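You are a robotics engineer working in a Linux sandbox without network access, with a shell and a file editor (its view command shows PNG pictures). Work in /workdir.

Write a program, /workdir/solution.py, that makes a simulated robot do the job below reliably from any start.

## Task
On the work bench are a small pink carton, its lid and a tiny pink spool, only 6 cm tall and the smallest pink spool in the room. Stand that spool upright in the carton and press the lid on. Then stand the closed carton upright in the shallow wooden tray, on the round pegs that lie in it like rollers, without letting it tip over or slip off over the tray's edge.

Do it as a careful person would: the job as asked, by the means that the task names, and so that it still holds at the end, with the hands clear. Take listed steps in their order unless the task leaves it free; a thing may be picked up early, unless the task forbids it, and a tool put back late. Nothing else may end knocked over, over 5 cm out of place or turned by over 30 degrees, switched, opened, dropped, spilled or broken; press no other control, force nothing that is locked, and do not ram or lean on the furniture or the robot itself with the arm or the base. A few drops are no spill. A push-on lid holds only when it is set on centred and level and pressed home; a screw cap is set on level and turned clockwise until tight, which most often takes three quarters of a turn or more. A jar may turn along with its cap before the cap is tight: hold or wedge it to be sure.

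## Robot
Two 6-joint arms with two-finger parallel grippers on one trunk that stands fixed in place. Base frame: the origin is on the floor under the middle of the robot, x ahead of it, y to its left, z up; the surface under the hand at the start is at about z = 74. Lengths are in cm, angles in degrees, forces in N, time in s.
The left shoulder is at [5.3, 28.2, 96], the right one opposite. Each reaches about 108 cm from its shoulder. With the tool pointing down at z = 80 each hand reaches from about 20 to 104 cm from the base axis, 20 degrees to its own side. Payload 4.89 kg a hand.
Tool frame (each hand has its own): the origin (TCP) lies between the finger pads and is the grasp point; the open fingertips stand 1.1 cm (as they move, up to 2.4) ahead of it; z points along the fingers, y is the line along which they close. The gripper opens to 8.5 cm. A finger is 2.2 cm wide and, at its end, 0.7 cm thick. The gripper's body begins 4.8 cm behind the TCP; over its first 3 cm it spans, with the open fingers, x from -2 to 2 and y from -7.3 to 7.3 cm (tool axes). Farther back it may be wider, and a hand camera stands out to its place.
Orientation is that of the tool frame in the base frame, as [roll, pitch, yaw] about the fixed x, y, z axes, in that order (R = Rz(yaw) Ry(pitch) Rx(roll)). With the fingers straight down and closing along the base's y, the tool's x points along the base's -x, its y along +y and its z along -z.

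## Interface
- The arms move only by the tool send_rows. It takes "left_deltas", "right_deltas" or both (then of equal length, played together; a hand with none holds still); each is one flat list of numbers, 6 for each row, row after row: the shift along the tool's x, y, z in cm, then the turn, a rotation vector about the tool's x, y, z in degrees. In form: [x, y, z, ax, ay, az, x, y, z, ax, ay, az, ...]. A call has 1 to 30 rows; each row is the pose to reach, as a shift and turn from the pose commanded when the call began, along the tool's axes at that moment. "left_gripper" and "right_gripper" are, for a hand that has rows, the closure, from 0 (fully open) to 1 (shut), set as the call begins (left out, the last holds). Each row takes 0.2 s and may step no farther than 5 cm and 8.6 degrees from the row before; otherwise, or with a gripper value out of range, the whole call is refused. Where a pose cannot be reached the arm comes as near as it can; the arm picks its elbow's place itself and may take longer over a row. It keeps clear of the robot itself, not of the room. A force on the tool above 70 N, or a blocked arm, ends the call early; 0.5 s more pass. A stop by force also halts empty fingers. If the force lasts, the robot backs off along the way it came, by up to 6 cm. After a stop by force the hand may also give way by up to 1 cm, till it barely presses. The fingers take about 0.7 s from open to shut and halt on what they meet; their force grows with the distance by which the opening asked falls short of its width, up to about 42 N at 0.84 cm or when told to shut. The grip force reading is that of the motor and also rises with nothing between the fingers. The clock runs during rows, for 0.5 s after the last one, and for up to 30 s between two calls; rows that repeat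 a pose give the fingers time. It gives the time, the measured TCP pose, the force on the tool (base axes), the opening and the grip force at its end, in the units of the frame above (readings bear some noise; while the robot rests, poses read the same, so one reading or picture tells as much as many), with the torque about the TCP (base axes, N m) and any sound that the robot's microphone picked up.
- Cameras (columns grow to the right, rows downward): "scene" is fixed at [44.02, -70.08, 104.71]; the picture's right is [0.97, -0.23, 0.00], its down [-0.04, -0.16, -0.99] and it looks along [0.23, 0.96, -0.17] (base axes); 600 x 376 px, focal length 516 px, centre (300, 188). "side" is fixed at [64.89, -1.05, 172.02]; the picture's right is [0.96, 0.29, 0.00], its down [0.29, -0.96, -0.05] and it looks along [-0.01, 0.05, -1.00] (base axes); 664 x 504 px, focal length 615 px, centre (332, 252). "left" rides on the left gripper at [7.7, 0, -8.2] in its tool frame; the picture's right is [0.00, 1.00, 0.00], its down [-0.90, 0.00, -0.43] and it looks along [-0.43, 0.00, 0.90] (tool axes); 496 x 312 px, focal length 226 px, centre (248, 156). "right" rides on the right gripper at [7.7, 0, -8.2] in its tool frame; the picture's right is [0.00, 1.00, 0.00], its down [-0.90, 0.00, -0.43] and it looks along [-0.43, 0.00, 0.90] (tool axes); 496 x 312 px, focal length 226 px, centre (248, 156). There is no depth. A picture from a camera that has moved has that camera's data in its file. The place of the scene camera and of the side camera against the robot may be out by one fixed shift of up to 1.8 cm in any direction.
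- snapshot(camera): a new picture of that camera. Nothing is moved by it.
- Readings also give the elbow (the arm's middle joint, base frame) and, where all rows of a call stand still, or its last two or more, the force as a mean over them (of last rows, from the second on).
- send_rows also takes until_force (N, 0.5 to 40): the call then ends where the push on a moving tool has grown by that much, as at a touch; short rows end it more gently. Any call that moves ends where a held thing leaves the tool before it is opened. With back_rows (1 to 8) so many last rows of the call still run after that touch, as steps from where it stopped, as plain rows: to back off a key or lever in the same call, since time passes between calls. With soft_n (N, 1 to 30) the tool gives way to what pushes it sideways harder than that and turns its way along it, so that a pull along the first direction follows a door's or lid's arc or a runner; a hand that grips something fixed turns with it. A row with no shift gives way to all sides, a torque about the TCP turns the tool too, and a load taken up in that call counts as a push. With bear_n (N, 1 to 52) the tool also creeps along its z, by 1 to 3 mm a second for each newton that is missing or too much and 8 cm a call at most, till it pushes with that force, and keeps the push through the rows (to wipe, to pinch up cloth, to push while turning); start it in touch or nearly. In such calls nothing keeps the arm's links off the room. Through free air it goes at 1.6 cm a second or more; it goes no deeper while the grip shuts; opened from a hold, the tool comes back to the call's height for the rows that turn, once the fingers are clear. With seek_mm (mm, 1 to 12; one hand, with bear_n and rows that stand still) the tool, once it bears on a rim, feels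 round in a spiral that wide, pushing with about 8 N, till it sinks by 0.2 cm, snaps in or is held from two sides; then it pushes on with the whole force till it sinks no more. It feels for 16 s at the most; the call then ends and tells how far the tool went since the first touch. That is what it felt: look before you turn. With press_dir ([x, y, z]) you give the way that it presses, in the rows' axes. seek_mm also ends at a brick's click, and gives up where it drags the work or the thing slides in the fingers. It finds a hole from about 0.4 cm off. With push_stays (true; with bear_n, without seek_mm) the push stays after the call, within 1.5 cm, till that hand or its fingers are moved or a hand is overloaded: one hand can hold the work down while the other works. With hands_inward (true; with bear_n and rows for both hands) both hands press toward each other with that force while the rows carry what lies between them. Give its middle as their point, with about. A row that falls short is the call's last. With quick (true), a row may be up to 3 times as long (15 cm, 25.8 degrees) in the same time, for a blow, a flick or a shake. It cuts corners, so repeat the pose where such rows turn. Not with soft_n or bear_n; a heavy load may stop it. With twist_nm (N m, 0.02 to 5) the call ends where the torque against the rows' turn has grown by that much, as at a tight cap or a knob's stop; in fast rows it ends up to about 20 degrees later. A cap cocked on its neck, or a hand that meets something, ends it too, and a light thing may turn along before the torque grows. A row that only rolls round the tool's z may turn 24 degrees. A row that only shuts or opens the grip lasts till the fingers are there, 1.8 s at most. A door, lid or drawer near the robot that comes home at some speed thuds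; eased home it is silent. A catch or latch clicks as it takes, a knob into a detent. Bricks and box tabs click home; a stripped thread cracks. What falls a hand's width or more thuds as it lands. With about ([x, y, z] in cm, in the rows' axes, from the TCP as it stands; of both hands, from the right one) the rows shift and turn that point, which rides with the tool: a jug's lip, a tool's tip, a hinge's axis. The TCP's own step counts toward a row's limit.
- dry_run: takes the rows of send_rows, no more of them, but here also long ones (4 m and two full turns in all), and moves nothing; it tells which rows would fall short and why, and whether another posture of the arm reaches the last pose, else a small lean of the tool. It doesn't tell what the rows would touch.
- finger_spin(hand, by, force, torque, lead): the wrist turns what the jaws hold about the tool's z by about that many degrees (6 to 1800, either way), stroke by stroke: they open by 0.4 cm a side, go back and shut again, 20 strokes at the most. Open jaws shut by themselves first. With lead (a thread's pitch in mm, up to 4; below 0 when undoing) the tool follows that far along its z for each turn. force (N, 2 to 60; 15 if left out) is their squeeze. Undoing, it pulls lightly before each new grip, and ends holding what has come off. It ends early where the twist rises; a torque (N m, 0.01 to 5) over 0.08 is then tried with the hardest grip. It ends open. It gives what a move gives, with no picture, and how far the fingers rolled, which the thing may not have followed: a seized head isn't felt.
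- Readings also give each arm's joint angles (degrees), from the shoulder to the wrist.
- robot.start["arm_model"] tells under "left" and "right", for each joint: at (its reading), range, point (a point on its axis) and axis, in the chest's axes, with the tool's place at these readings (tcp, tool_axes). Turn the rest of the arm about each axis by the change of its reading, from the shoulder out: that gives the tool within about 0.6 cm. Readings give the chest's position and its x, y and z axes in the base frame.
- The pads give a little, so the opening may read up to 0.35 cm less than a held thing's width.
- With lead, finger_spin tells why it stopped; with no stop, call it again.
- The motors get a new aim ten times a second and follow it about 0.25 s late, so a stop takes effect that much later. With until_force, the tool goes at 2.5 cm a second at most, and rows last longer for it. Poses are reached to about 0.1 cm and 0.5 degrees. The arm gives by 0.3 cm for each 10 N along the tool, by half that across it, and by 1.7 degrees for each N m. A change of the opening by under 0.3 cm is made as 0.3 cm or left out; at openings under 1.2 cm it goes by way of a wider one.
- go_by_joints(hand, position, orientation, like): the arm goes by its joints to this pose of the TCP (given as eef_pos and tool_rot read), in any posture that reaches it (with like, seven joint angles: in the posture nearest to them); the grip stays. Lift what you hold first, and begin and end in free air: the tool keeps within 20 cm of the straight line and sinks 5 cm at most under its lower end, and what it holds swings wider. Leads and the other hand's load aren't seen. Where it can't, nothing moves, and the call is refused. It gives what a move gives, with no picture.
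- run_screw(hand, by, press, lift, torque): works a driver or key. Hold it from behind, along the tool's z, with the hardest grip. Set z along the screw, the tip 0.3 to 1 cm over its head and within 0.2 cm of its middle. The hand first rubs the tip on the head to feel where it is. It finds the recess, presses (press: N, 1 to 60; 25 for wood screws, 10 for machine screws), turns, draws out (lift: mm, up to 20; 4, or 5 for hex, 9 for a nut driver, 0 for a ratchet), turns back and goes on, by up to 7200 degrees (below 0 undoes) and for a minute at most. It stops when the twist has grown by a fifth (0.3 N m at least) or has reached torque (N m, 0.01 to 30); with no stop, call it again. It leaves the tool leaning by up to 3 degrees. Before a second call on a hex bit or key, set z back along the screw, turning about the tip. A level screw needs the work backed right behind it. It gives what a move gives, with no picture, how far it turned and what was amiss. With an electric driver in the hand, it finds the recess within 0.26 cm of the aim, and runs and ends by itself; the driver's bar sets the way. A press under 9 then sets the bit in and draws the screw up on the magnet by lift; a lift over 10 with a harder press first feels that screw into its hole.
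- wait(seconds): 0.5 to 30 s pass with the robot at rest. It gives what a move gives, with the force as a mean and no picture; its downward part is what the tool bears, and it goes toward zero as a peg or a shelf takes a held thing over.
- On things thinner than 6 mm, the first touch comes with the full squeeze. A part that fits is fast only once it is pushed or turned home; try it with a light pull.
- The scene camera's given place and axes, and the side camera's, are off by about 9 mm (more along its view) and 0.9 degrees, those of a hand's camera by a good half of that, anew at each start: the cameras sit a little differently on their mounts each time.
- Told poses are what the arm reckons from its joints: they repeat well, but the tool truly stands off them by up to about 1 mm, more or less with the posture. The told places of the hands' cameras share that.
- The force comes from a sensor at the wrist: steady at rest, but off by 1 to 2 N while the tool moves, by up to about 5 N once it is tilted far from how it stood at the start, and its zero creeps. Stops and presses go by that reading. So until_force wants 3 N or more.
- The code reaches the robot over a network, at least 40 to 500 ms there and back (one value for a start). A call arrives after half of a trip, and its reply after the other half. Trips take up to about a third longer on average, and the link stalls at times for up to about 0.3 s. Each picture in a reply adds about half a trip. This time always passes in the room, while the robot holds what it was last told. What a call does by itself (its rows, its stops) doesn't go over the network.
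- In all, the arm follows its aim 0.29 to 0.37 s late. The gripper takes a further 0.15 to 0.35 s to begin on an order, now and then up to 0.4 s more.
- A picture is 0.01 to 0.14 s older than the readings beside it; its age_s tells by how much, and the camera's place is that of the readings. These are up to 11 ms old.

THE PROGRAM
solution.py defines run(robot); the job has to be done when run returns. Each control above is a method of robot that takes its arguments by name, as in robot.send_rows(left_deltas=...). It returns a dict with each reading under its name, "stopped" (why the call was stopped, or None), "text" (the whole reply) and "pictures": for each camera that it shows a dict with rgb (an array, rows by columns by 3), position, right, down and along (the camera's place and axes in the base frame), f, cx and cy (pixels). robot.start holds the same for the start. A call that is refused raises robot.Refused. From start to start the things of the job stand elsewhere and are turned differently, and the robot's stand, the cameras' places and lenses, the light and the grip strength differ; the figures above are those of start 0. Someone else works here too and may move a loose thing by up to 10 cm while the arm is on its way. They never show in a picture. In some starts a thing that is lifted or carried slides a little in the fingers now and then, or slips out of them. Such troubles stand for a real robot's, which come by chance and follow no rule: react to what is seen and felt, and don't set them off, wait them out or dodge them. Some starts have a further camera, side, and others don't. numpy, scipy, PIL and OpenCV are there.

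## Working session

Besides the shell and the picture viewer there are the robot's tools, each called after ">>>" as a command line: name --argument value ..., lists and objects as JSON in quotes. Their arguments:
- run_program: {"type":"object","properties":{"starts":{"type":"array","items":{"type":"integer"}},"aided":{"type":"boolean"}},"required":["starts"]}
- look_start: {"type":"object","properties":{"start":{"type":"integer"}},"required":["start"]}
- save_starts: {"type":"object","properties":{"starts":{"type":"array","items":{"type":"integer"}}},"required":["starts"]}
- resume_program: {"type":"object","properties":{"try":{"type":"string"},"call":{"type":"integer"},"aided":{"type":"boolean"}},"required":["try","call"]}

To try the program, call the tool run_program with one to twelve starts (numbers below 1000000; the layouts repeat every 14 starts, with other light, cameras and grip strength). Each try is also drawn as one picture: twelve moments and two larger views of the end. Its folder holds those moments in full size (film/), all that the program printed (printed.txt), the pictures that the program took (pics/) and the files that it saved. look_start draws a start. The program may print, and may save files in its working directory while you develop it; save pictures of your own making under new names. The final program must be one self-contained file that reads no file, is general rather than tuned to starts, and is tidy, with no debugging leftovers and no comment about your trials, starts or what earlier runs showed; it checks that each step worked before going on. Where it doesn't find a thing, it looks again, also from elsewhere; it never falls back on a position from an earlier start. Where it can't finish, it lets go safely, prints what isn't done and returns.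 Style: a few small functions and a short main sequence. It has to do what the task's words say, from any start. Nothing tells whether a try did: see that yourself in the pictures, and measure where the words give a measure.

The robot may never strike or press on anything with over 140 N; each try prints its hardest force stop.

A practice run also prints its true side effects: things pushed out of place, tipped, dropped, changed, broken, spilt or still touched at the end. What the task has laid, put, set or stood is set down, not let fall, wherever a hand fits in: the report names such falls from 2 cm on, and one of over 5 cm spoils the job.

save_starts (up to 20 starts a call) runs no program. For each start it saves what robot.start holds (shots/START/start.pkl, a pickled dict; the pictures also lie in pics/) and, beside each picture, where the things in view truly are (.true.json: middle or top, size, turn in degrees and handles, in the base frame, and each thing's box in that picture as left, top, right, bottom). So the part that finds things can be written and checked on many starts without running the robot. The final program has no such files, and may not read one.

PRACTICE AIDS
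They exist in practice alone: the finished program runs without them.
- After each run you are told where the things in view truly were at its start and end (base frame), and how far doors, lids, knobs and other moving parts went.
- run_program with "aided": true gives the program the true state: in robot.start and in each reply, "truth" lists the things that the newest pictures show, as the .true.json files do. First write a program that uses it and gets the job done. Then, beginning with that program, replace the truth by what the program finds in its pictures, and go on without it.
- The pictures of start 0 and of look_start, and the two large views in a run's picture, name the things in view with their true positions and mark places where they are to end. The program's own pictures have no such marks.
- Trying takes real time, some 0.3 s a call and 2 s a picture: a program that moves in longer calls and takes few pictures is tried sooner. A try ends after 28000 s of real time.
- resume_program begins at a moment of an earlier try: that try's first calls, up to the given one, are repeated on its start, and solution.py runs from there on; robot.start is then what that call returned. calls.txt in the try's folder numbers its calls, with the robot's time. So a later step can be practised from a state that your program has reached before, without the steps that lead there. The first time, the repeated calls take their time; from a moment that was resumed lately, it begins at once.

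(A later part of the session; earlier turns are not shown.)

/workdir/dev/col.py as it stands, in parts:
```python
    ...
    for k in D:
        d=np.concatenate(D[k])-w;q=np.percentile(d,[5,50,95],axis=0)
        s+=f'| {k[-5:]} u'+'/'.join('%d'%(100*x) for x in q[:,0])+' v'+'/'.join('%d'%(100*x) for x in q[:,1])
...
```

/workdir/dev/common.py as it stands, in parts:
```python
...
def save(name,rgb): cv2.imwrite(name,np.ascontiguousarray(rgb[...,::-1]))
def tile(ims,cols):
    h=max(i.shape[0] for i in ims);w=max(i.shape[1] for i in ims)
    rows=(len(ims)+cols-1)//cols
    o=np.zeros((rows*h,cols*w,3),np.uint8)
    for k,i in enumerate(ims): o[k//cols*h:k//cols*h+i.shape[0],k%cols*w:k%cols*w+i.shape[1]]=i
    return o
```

```bash
cd /workdir/dev; sed -i 's/d=np.concatenate(D\[k\])-w;/d=np.concatenate(D[k]+[w[None]])-w;/; s/\[5,50,95\]/[10,50,90]/' col.py; python3 col.py
```

```text
0 wood [0.25 0.46] | spool u10/36/45 v-41/-36/-14| l box u14/36/60 v-21/-12/-3| x lid u14/25/26 v-20/-19/-8| wood u-3/0/3 v-3/0/2| floor u-20/8/43 v-35/-16/41
1 wood [0.27 0.42] | spool u29/44/51 v-41/-35/-27| l box u0/0/0 v0/0/0| x lid u25/27/27 v-19/-19/-18| wood u-4/0/2 v-3/0/2| floor u1/8/45 v-28/-17/44
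4 wood [0.29 0.44] | spool u13/37/50 v-45/-35/-21| l box u12/31/71 v-25/-18/-7| x lid u23/26/27 v-22/-20/-19| wood u-5/0/3 v-4/0/3| floor u-21/9/48 v-36/-17/52
5 wood [0.24 0.35] | spool u21/48/53 v-40/-29/-23| l box u15/28/64 v-28/-20/-1| x lid u23/26/28 v-22/-19/-17| wood u-5/0/3 v-5/0/4| floor u-7/5/39 v-34/-19/34
6 wood [0.25 0.41] | spool u19/49/55 v-40/-27/-20| l box u17/28/70 v-26/-21/-3| x lid u24/25/27 v-22/-20/-19| wood u-4/0/2 v-3/0/2| floor u-6/11/48 v-30/-15/51
7 wood [0.3  0.43] | spool u24/42/54 v-43/-34/-20| l box u22/26/60 v-22/-14/-2| x lid u23/27/29 v-20/-17/-14| wood u-6/0/3 v-5/0/4| floor u0/9/48 v-31/-22/59
8 wood [0.32 0.45] | spool u13/42/56 v-42/-33/-19| l box u24/30/57 v-20/-15/-1| x lid u26/28/31 v-17/-16/-14| wood u-8/0/4 v-8/0/6| floor u-8/34/47 v-25/6/56
9 wood [0.22 0.42] | spool u16/52/61 v-36/-32/-25| l box u23/36/71 v-24/-12/-4| x lid u27/29/31 v-19/-16/-14| wood u-4/0/3 v-3/0/2| floor u-5/9/48 v-31/-16/49
10 wood [0.3 0.4] | spool u13/39/52 v-42/-33/-19| l box u20/30/70 v-24/-16/-5| x lid u23/25/26 v-21/-20/-19| wood u-3/0/3 v-3/0/2| floor u-2/8/39 v-29/-14/38
11 wood [0.25 0.45] | spool u13/37/50 v-42/-34/-19| l box u21/31/49 v-17/-10/6| x lid u25/26/27 v-19/-18/-16| wood u-5/0/3 v-3/0/4| floor u-9/9/45 v-29/-15/52
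```

```bash
cd /workdir; ls; ls dev runs; cat dev/base.py dev/common.py dev/cal.py
```

```text
dev
pics
runs
shots
solution.py
start0
dev:
base.py
cal.py
col.py
common.py
m1.png
m2.png
prof.py

runs:
002_start2
003_start2
004_start2
005_start2
006_start2
007_start3
008_start3
009_start3
010_start0
010_start1
010_start10
010_start11
010_start4
010_start5
010_start6
010_start7
010_start8
010_start9
import numpy as np, pickle, cv2
from scipy.spatial.transform import Rotation as Rot
def down(yaw, tilt=0.0):
    return (Rot.from_euler('z', yaw, degrees=True) * Rot.from_euler('y', 180 + tilt, degrees=True)).as_matrix()
class Arm:
    def __init__(s, robot, side):
        s.robot, s.side, s.r = robot, side, robot.start
        s.log = []
    def get(s, k): return s.r[f'{s.side}_{k}']
    @property
    def p(s): return np.array(s.get('eef_pos'), float)
    @property
    def R(s): return Rot.from_euler('xyz', s.get('tool_rot'), degrees=True).as_matrix()
    def move(s, p=None, R=None, step=4.0, grip=None, hold=0, **kw):
        p = s.p if p is None else np.array(p, float); R = s.R if R is None else R
        d = s.R.T @ (p - s.p); w = Rot.from_matrix(s.R.T @ R).as_rotvec(degrees=True)
        n = int(max(1, np.ceil(np.linalg.norm(d) / step), np.ceil(np.linalg.norm(w) / 8)))
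        rows = [np.r_[d, w] * (i + 1) / n for i in range(n)]; rows += rows[-1:] * hold
        if grip is not None: kw[f'{s.side}_gripper'] = grip
        s.r = s.robot.send_rows(**{f'{s.side}_deltas': np.ravel(rows).tolist()}, **kw)
        return s.r
    def snap(s, tag='', cam=None):
        r = s.robot.snapshot(camera=cam or s.side)
        s.log.append(dict(tag=tag, pic=r['pictures'][cam or s.side], read={k: v for k, v in s.r.items() if k not in ('pictures',)}, snap={k: v for k, v in r.items() if k != 'pictures'}))
        return r
    def show(s, tag=''):
        print(tag, 't', s.r['time'], s.get('eef_pos'), s.get('tool_rot'), 'F', s.get('contact_force'), 'T', s.get('ft_torque'), 'w', s.get('gripper_width'), s.get('gripper_force'), (s.r['stopped'] or '')[:70], [l for l in s.r['text'].split('\n') if not l.startswith(('left', 'right', 'chest', 'time', 'stopped'))])
def thing(r, name, top=False):
    for t in r['truth']:
        if t['name'] == name and ('top' in t) == top: return t
def wrap(a, m=180): return (a + m / 2) % m - m / 2
g = lambda w: min(1, max(0, 1 - w / 8.53))
def tru(L, tag, names=('yarn spool', 'label box', 'box lid')):
    r = L.snap(tag)
    print('   ', tag, [(t['name'][-5:], t['centre'], t.get('yaw'), t.get('tilt')) for t in r['truth'] if t['name'] in names and 'centre' in t])
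    return r
import pickle,json,glob,numpy as np,cv2
def start(i): return pickle.load(open(f'/workdir/shots/{i}/start.pkl','rb'))
def truth(i):
    T={}
    for f in glob.glob(f'/workdir/shots/{i}/pics/*.true.json'):
        for t in json.load(open(f))['things']:
            T[t['name']+('_top' if 'top' in t else '')]=t
    return T
def save(name,rgb): cv2.imwrite(name,np.ascontiguousarray(rgb[...,::-1]))
def tile(ims,cols):
    h=max(i.shape[0] for i in ims);w=max(i.shape[1] for i in ims)
    rows=(len(ims)+cols-1)//cols
    o=np.zeros((rows*h,cols*w,3),np.uint8)
    for k,i in enumerate(ims): o[k//cols*h:k//cols*h+i.shape[0],k%cols*w:k%cols*w+i.shape[1]]=i
    return o
from common import *
from scipy.spatial.transform import Rotation as Rot
from scipy.optimize import least_squares
import itertools,time
BENCH=74.0
class View:
    def __init__(s,pic,mount=None):
        s.rgb=pic['rgb'];s.f=pic['f'];s.c=np.array([pic['cx'],pic['cy']])-.5
        s.p0=np.array(pic['position'],float);s.R0=np.column_stack([pic['right'],pic['down'],pic['along']])
        s.mount=np.zeros(6) if mount is None else mount
    @property
    def p(s): return s.p0+s.R0@s.mount[:3]
    @property
    def R(s): return s.R0@Rot.from_rotvec(s.mount[3:6],degrees=True).as_matrix()
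    def project(s,X):
        q=(X-s.p)@s.R
        return s.c+s.f*q[...,:2]/np.maximum(q[...,2:],1e-3)
    def lift(s,uv,z):
        d=np.concatenate([(uv-s.c)/s.f,np.ones(uv.shape[:-1]+(1,))],-1)@s.R.T
        return s.p+d*((z-s.p[2])/d[...,2:])
def rect(v,X,img):
    uv=v.project(X).astype('f4')
    return cv2.remap(img,uv[...,0],uv[...,1],cv2.INTER_LINEAR),uv
def matches(views,centre,S=6,half=36,P=12,W=14):
    ax=np.arange(-half,half,1/S)
    X=np.stack(np.broadcast_arrays(centre[0]+ax[None],centre[1]+ax[:,None],BENCH),-1)
    maps=[];oks=[]
    for v in views:
        g=np.log(cv2.cvtColor(v.rgb,cv2.COLOR_RGB2GRAY).astype('f4')+10)
        free=np.ones(g.shape,'f4');free[175:]=0;free[175:225,190:306]=1
        m,_=rect(v,X,g);ok,_=rect(v,X,free)
        maps.append(cv2.GaussianBlur(m,(0,0),.9)-cv2.GaussianBlur(m,(0,0),4));oks.append(cv2.erode((ok>.99).astype('u1'),np.ones((2*P+1,)*2),borderValue=0))
    out=[]
    for i,j in itertools.combinations(range(len(views)),2):
        ok=oks[i]&oks[j];ok[:P+W]=0;ok[-P-W-1:]=0;ok[:,:P+W]=0;ok[:,-P-W-1:]=0
        pts=cv2.goodFeaturesToTrack(maps[i],150,.002,8,mask=ok,blockSize=11)
        for x,y in ([] if pts is None else pts[:,0].astype(int)):
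            r=cv2.matchTemplate(maps[j][y-P-W:y+P+W+1,x-P-W:x+P+W+1],maps[i][y-P:y+P+1,x-P:x+P+1],cv2.TM_CCOEFF_NORMED)
            b,a=np.unravel_index(r.argmax(),r.shape)
            if r[b,a]<.7 or not(0<a<2*W and 0<b<2*W): continue
            n=r[b-1:b+2,a-1:a+2];gy,gx=(n[2,1]-n[0,1])/2,(n[1,2]-n[1,0])/2
            xy=(n[2,2]+n[0,0]-n[0,2]-n[2,0])/4
            H=-np.array([[n[1,2]+n[1,0]-2*n[1,1],xy],[xy,n[2,1]+n[0,1]-2*n[1,1]]])
            if np.linalg.eigvalsh(H)[0]<.005: continue
            d=np.array([a-W,b-W])+np.linalg.solve(H,[gx,gy])
            out.append((i,j,views[i].project(X[y,x]),views[j].project(X[y,x]+np.r_[d/S,0]),np.linalg.cholesky(H/np.trace(H)*2).T))
    return out
def solve(views,M,mount,scales):
    I=np.array([m[0] for m in M]);J=np.array([m[1] for m in M]);A=np.array([m[2] for m in M]);B=np.array([m[3] for m in M]);Wt=np.array([m[4] for m in M])
    def err(x):
        mount[:]=x;e=np.zeros((len(M),2))
        for k,v in enumerate(views):
            e[I==k]+=v.lift(A[I==k],BENCH)[:,:2];e[J==k]-=v.lift(B[J==k],BENCH)[:,:2]
        return np.einsum('nij,nj->ni',Wt,e)
    x=mount.copy()
    for s in scales:
        for it in range(3):
            w=1/(1+(err(x)**2).sum(1)/s**2)
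            x=least_squares(lambda x:np.r_[(err(x)*w[:,None]).ravel(),.03*x],x,method='lm').x
    e=np.linalg.norm(err(x),axis=1)
    return e
def calibrate(pics,centre):
    mount=np.zeros(6);views=[View(p,mount) for p in pics]
    M=matches(views,centre);e=solve(views,M,mount,(1,.5,.25,.12))
    M=matches(views,centre,W=4);e=solve(views,M,mount,(.1,.06))
    return mount,e
if __name__=='__main__':
  for i in (0,1,4,5,6,7,8,9,10,11):
    L=pickle.load(open(f'../runs/010_start{i}/log.pkl','rb'))
    for sel in ((0,1,2,3,4,5),(2,3,4),(0,1,5)):
        t=time.time();m,e=calibrate([L[k]['pic'] for k in sel],(76,5))
        print(i,sel,np.round(m,2),len(e),(e<.08).sum(),round(np.median(e),3),round(time.time()-t,1))
```

```bash
cd /workdir; sed -n '/^def run/,$p' solution.py; cat dev/col.py; nproc; free -g
```

```text
def run(robot):
    L, Rr = Arm(robot, 'left'), Arm(robot, 'right')
    sp = np.array(thing(robot.start, 'yarn spool')['centre']); bx = thing(robot.start, 'label box'); b = np.array(bx['centre']); lid = np.array(thing(robot.start, 'box lid')['centre']); tr = np.array(thing(robot.start, 'peg tray', True)['top'])
    by = wrap(bx['yaw'])
    rng = np.random.default_rng(int(L.p[0] * 100))
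    Rr.move([45, -50, 110])
    try:
        for p, yaw in (([68, 24, 106], 0), ([66, -10, 106], 0), ([72, 0, 96], 80), ([74, 8, 92], 0), ([74, 14, 96], -80), ([76, 10, 100], -150)):
            L.move(p, down(yaw)); L.snap('survey')
        L.move([*sp[:2], 92], down(0)); sp, _ = T(L, 'yarn spool', 'spool far')
        L.move([*sp[:2], 85], down(0), grip=g(5.5)); sp, _ = T(L, 'yarn spool', 'spool near'); L.move([*sp[:2], 85], down(0)); go(L, [*sp[:2], 81.25], down(0))
        L.move(grip=1); T(L, 'yarn spool', 'spool gripped')
        L.move([*sp[:2], 90]); T(L, 'yarn spool', 'spool lifted')
        R = down(by)
        L.move([*b[:2], 90] - 5 * R[:, 0], R); T(L, 'yarn spool', 'spool carried'); b, by = T(L, 'label box', 'box look'); by = wrap(by); R = down(by)
        go(L, [*b[:2], 88.7], R); T(L, 'yarn spool', 'spool over')
        L.move([*b[:2], 82.62], R, step=.6, until_force=3); T(L, 'yarn spool', 'spool in')
        L.move(grip=g(3.4))
        L.move([*b[:2], 86], R, step=1)
        L.move([*b[:2], 86] - 5 * R[:, 0], R, grip=0); T(L, 'yarn spool', 'spool out')
        L.move([*lid[:2], 86], down(0), grip=g(6)); lid, ly = T(L, 'box lid', 'lid near'); R = down(wrap(ly + 90)); L.move([*lid[:2], 86], R); go(L, [*lid[:2], 76.4], R)
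        L.move(grip=1); T(L, 'box lid', 'lid gripped')
        L.move([*lid[:2], 87]); T(L, 'box lid', 'lid lifted')
        R = down(wrap(by + 90))
        L.move([*b[:2], 87] - 6 * R[:, 0], R); T(L, 'box lid', 'lid carried'); b, by = T(L, 'label box', 'box look'); R = down(wrap(by + 90))
        off = np.zeros(3); off[rng.integers(2)] = rng.choice([.1, .15, .2, .3]); note('OFFSET', off)
        q = b + R @ off
        go(L, [*q[:2], 83.8], R); T(L, 'box lid', 'lid over')
        L.move([*q[:2], 81.5], R, step=.2, until_force=8); T(L, 'box lid', 'lid touch'); T(L, 'label box', 'box')
        L.move(L.p + [0, 0, 1.5], hold=2); T(L, 'label box', 'pull')
        L.move(L.p - [0, 0, 3], step=.2, until_force=3)
        L.move(grip=0); L.move([*b[:2], 86], R); L.move([*b[:2], 86] - 5 * R[:, 0], R); b, by = T(L, 'label box', 'closed')
        R = down(wrap(by))
        L.move([*b[:2], 86], R); L.move([*b[:2], 79], R)
        L.move(grip=1); T(L, 'label box', 'box gripped')
        L.move([*b[:2], 86]); T(L, 'label box', 'box lifted')
        t = tr + [-4, 1.3, 0]
        L.move([*t[:2], 86], down(0)); T(L, 'label box', 'box over tray')
        L.move([*t[:2], 79], down(0), step=.4, until_force=3); T(L, 'label box', 'on pegs')
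        L.move(grip=g(7.2))
        L.move(grip=0); L.move([*t[:2], 88], step=1); T(L, 'label box', 'end')
    except Exception as e:
        note('ERR', repr(e))
    finally:
        pickle.dump(L.log, open('log.pkl', 'wb'))
from cal import *
def boxv(size,z0=0): return np.array([[x*size[0]/2,y*size[1]/2,z0+z*size[2]] for x in(-1,1) for y in(-1,1) for z in(0,1)])
def sil(v,V,t):
    X=V@Rot.from_euler('z',t['yaw'],degrees=True).as_matrix().T+[*t['centre'][:2],t['foot_top_z'][0]]
    m=np.zeros(v.rgb.shape[:2],'u1');cv2.fillConvexPoly(m,cv2.convexHull(np.round(v.project(X)).astype('i4')),1);return m
a=np.linspace(0,6.28,16)
SH={'yarn spool':np.array([[1.3*np.cos(t),1.3*np.sin(t),z] for t in a for z in(.6,4.8)]),'label box':boxv((4,6,6.8)),'box lid':boxv((4.5,6.5,1.2))}
for i in (0,1,4,5,6,7,8,9,10,11):
    L=pickle.load(open(f'../runs/010_start{i}/log.pkl','rb'))
    m,e=calibrate([L[k]['pic'] for k in range(6)],(76,5))
    D={k:[] for k in list(SH)+['wood','floor']}
    for l in L[:6]:
        v=View(l['pic'],m);im=np.log(cv2.GaussianBlur(v.rgb.astype('f4'),(0,0),1)+4)
        uv=np.dstack([im[...,0]-im[...,1],im[...,1]-im[...,2]]);top=np.zeros((312,496),bool);top[:180]=1
        G=v.lift(np.dstack(np.meshgrid(np.arange(496.),np.arange(312.))),74)
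        for t in l['snap']['truth']:
            if t['name'] in SH and 'centre' in t: D[t['name']].append(uv[(cv2.erode(sil(v,SH[t['name']],t),np.ones((5,5)))>0)&top])
        tx=[t for t in L[0]['snap']['truth'] if t['name']=='peg tray'][0];tx=tx.get('top',tx.get('centre'))[0]
        D['wood'].append(uv[top&(G[...,0]>tx-33)&(G[...,0]<tx-12)&(abs(G[...,1])<50)]);D['floor'].append(uv[top&(G[...,0]<tx-39)])
    w=np.median(np.concatenate(D['wood']),0);s=f'{i} wood {w.round(2)} '
    for k in D:
        d=np.concatenate(D[k]+[w[None]])-w;q=np.percentile(d,[10,50,90],axis=0)
        s+=f'| {k[-5:]} u'+'/'.join('%d'%(100*x) for x in q[:,0])+' v'+'/'.join('%d'%(100*x) for x in q[:,1])
    print(s)
2
               total        used        free      shared  buff/cache   available
Mem:               3           0           3           0           0           3
Swap:              0           0           0
```

```bash
cd /workdir/dev; cat > v1.py <<'E'
from common import *
L=pickle.load(open('../runs/010_start5/log.pkl','rb'))
print([(k,l['tag']) for k,l in enumerate(L)])
save('m1.png',tile([l['pic']['rgb'] for l in L[:12]],3))
save('m2.png',tile([l['pic']['rgb'] for l in L[12:]],4))
E
python v1.py
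```

```text
[(0, 'survey'), (1, 'survey'), (2, 'survey'), (3, 'survey'), (4, 'survey'), (5, 'survey'), (6, 'spool far'), (7, 'spool near'), (8, 'spool gripped'), (9, 'spool lifted'), (10, 'spool carried'), (11, 'box look'), (12, 'spool over'), (13, 'spool in'), (14, 'spool out'), (15, 'lid near'), (16, 'lid gripped'), (17, 'lid lifted'), (18, 'lid carried'), (19, 'box look'), (20, 'lid over'), (21, 'lid touch'), (22, 'box'), (23, 'pull'), (24, 'closed'), (25, 'box gripped'), (26, 'box lifted'), (27, 'box over tray'), (28, 'on pegs'), (29, 'end')]
```

View /workdir/dev/m1.png

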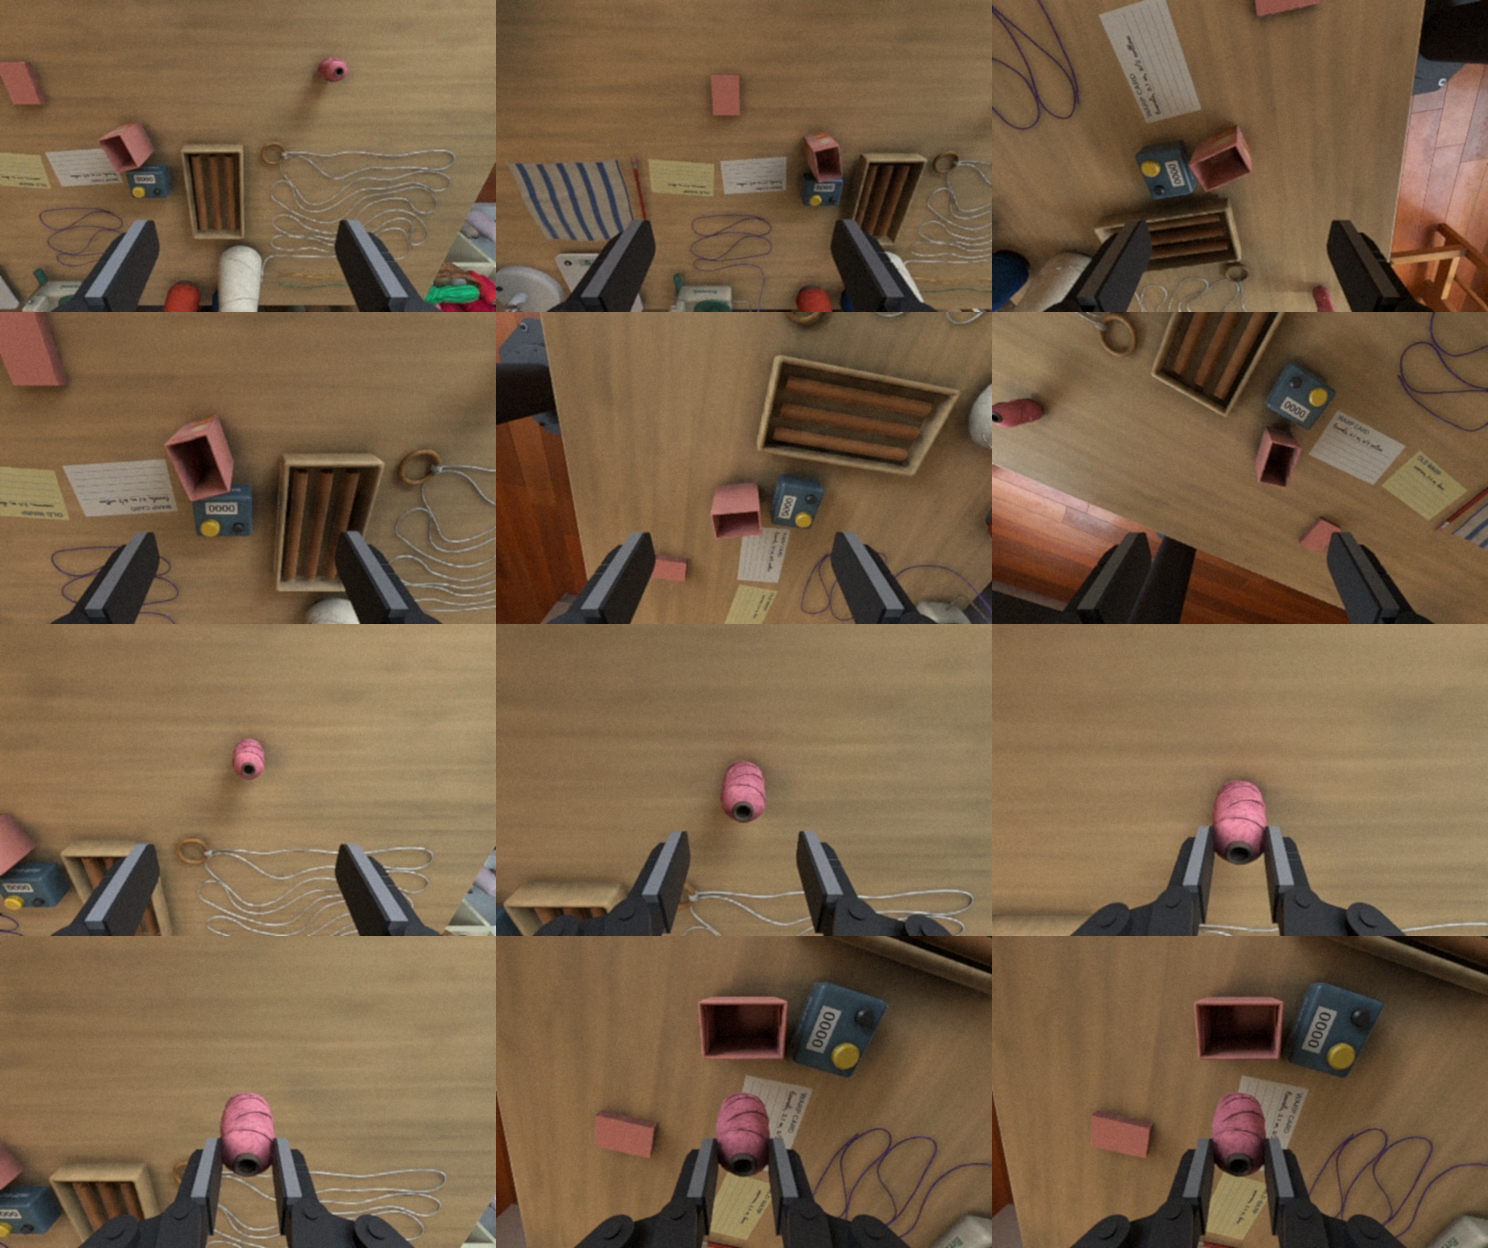

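View /workdir/dev/m2.png

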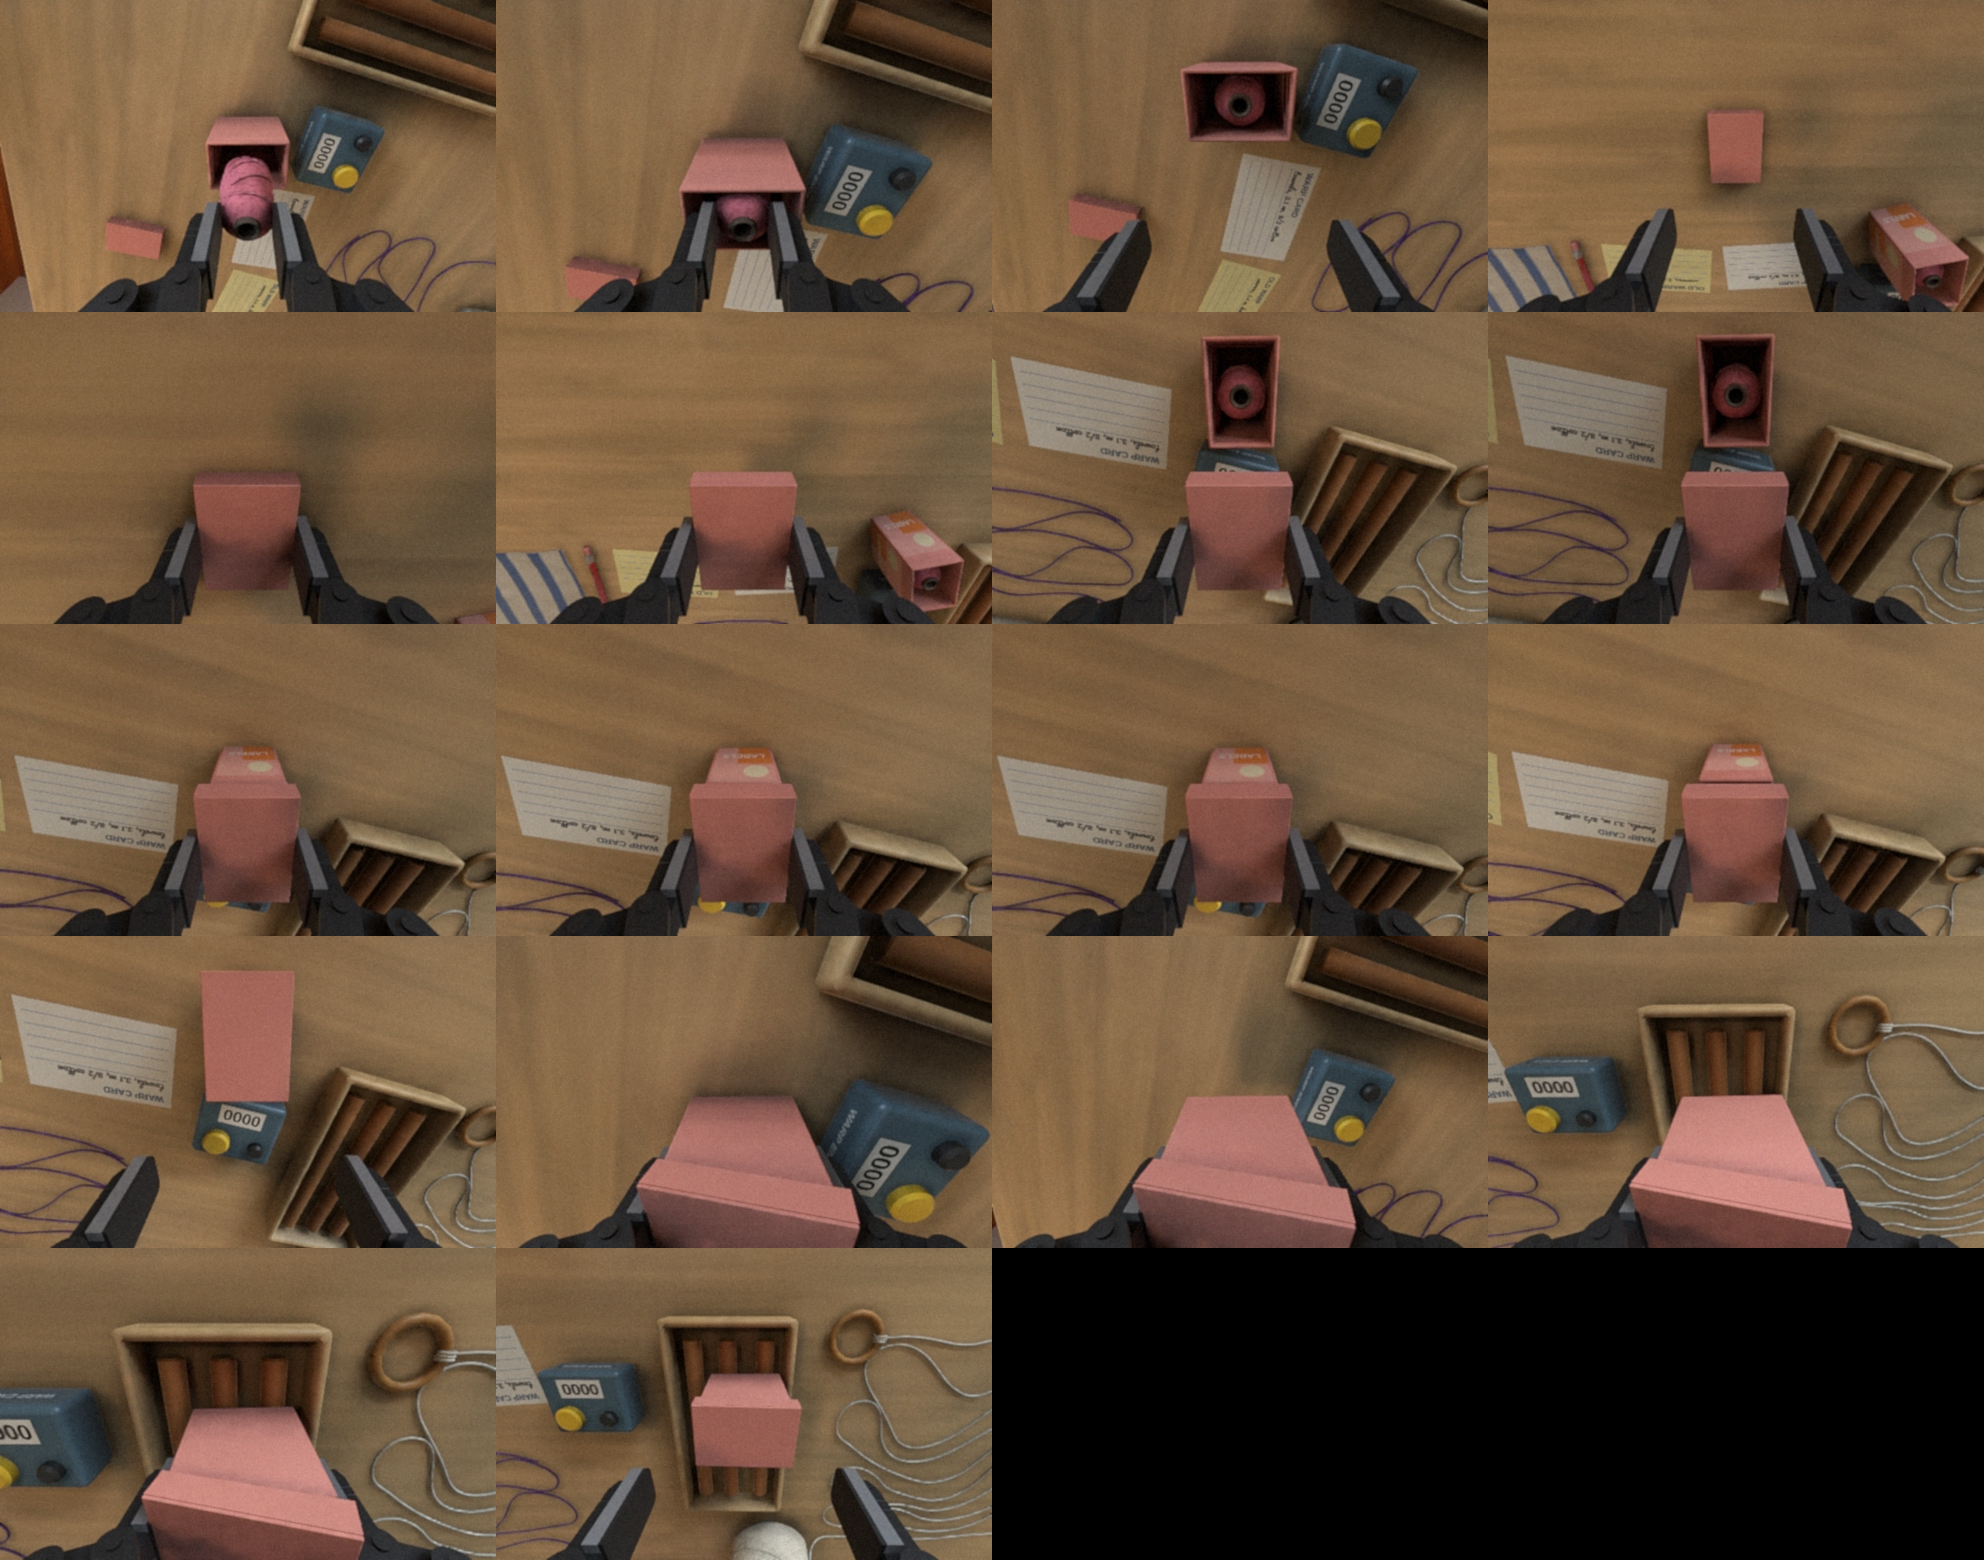

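```bash
cd /workdir/dev; cat > v2.py <<'E'
from common import *
ims=[]
for i in (0,1,4,5,6,7,8,9,10,11):
    L=pickle.load(open(f'../runs/010_start{i}/log.pkl','rb'))
    def ratios(rgb):
        im=np.log(cv2.GaussianBlur(rgb.astype('f4'),(0,0),1.2)+4); return np.dstack([im[...,0]-im[...,1],im[...,1]-im[...,2]])
    w=np.median(np.concatenate([ratios(l['pic']['rgb'])[:180].reshape(-1,2) for l in L[:2]]),0)
    print(i,w.round(2),[np.median(ratios(l['pic']['rgb'])[:180].reshape(-1,2),0).round(2).tolist() for l in L[6:20:4]])
    for k in (0,1,2,10):
        rgb=L[k]['pic']['rgb'].copy();d=ratios(rgb)-w
        m=(d[...,0]>.08)&(d[...,0]-2*d[...,1]>.3)&(d[...,1]<.1)
        m=cv2.morphologyEx(m.astype('u1'),cv2.MORPH_OPEN,np.ones((3,3)))
        rgb[m>0]=rgb[m>0]//2+np.array([0,120,0],'u1');ims.append(rgb)
save('m1.png',tile(ims[:20],4));save('m2.png',tile(ims[20:],4))
E
python v2.py
```

```text
0 [0.25 0.47] [[0.27000001072883606, 0.49000000953674316], [0.25999999046325684, 0.46000000834465027], [0.25999999046325684, 0.46000000834465027], [0.25, 0.46000000834465027]]
1 [0.27 0.42] [[0.27000001072883606, 0.41999998688697815], [0.2800000011920929, 0.4300000071525574], [0.28999999165534973, 0.4300000071525574], [0.30000001192092896, 0.41999998688697815]]
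4 [0.3  0.45] [[0.30000001192092896, 0.4399999976158142], [0.3400000035762787, 0.4699999988079071], [0.3400000035762787, 0.46000000834465027], [0.33000001311302185, 0.4699999988079071]]
5 [0.23 0.36] [[0.18000000715255737, 0.3199999928474426], [0.25, 0.36000001430511475], [0.25, 0.36000001430511475], [0.23999999463558197, 0.3400000035762787]]
6 [0.25 0.41] [[0.2199999988079071, 0.38999998569488525], [0.25999999046325684, 0.4099999964237213], [0.25999999046325684, 0.4099999964237213], [0.25999999046325684, 0.4000000059604645]]
7 [0.29 0.42] [[0.3199999928474426, 0.4300000071525574], [0.33000001311302185, 0.44999998807907104], [0.3400000035762787, 0.44999998807907104], [0.3499999940395355, 0.44999998807907104]]
8 [0.32 0.45] [[0.3100000023841858, 0.4399999976158142], [0.5600000023841858, 0.5099999904632568], [0.5699999928474426, 0.5], [0.38999998569488525, 0.5400000214576721]]
9 [0.22 0.42] [[0.5099999904632568, 0.47999998927116394], [0.25999999046325684, 0.41999998688697815], [0.27000001072883606, 0.41999998688697815], [0.23999999463558197, 0.4399999976158142]]
10 [0.3  0.41] [[0.30000001192092896, 0.4099999964237213], [0.30000001192092896, 0.4000000059604645], [0.28999999165534973, 0.4000000059604645], [0.3100000023841858, 0.4099999964237213]]
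11 [0.25 0.45] [[0.25999999046325684, 0.44999998807907104], [0.3400000035762787, 0.47999998927116394], [0.41999998688697815, 0.47999998927116394], [0.3100000023841858, 0.44999998807907104]]
```

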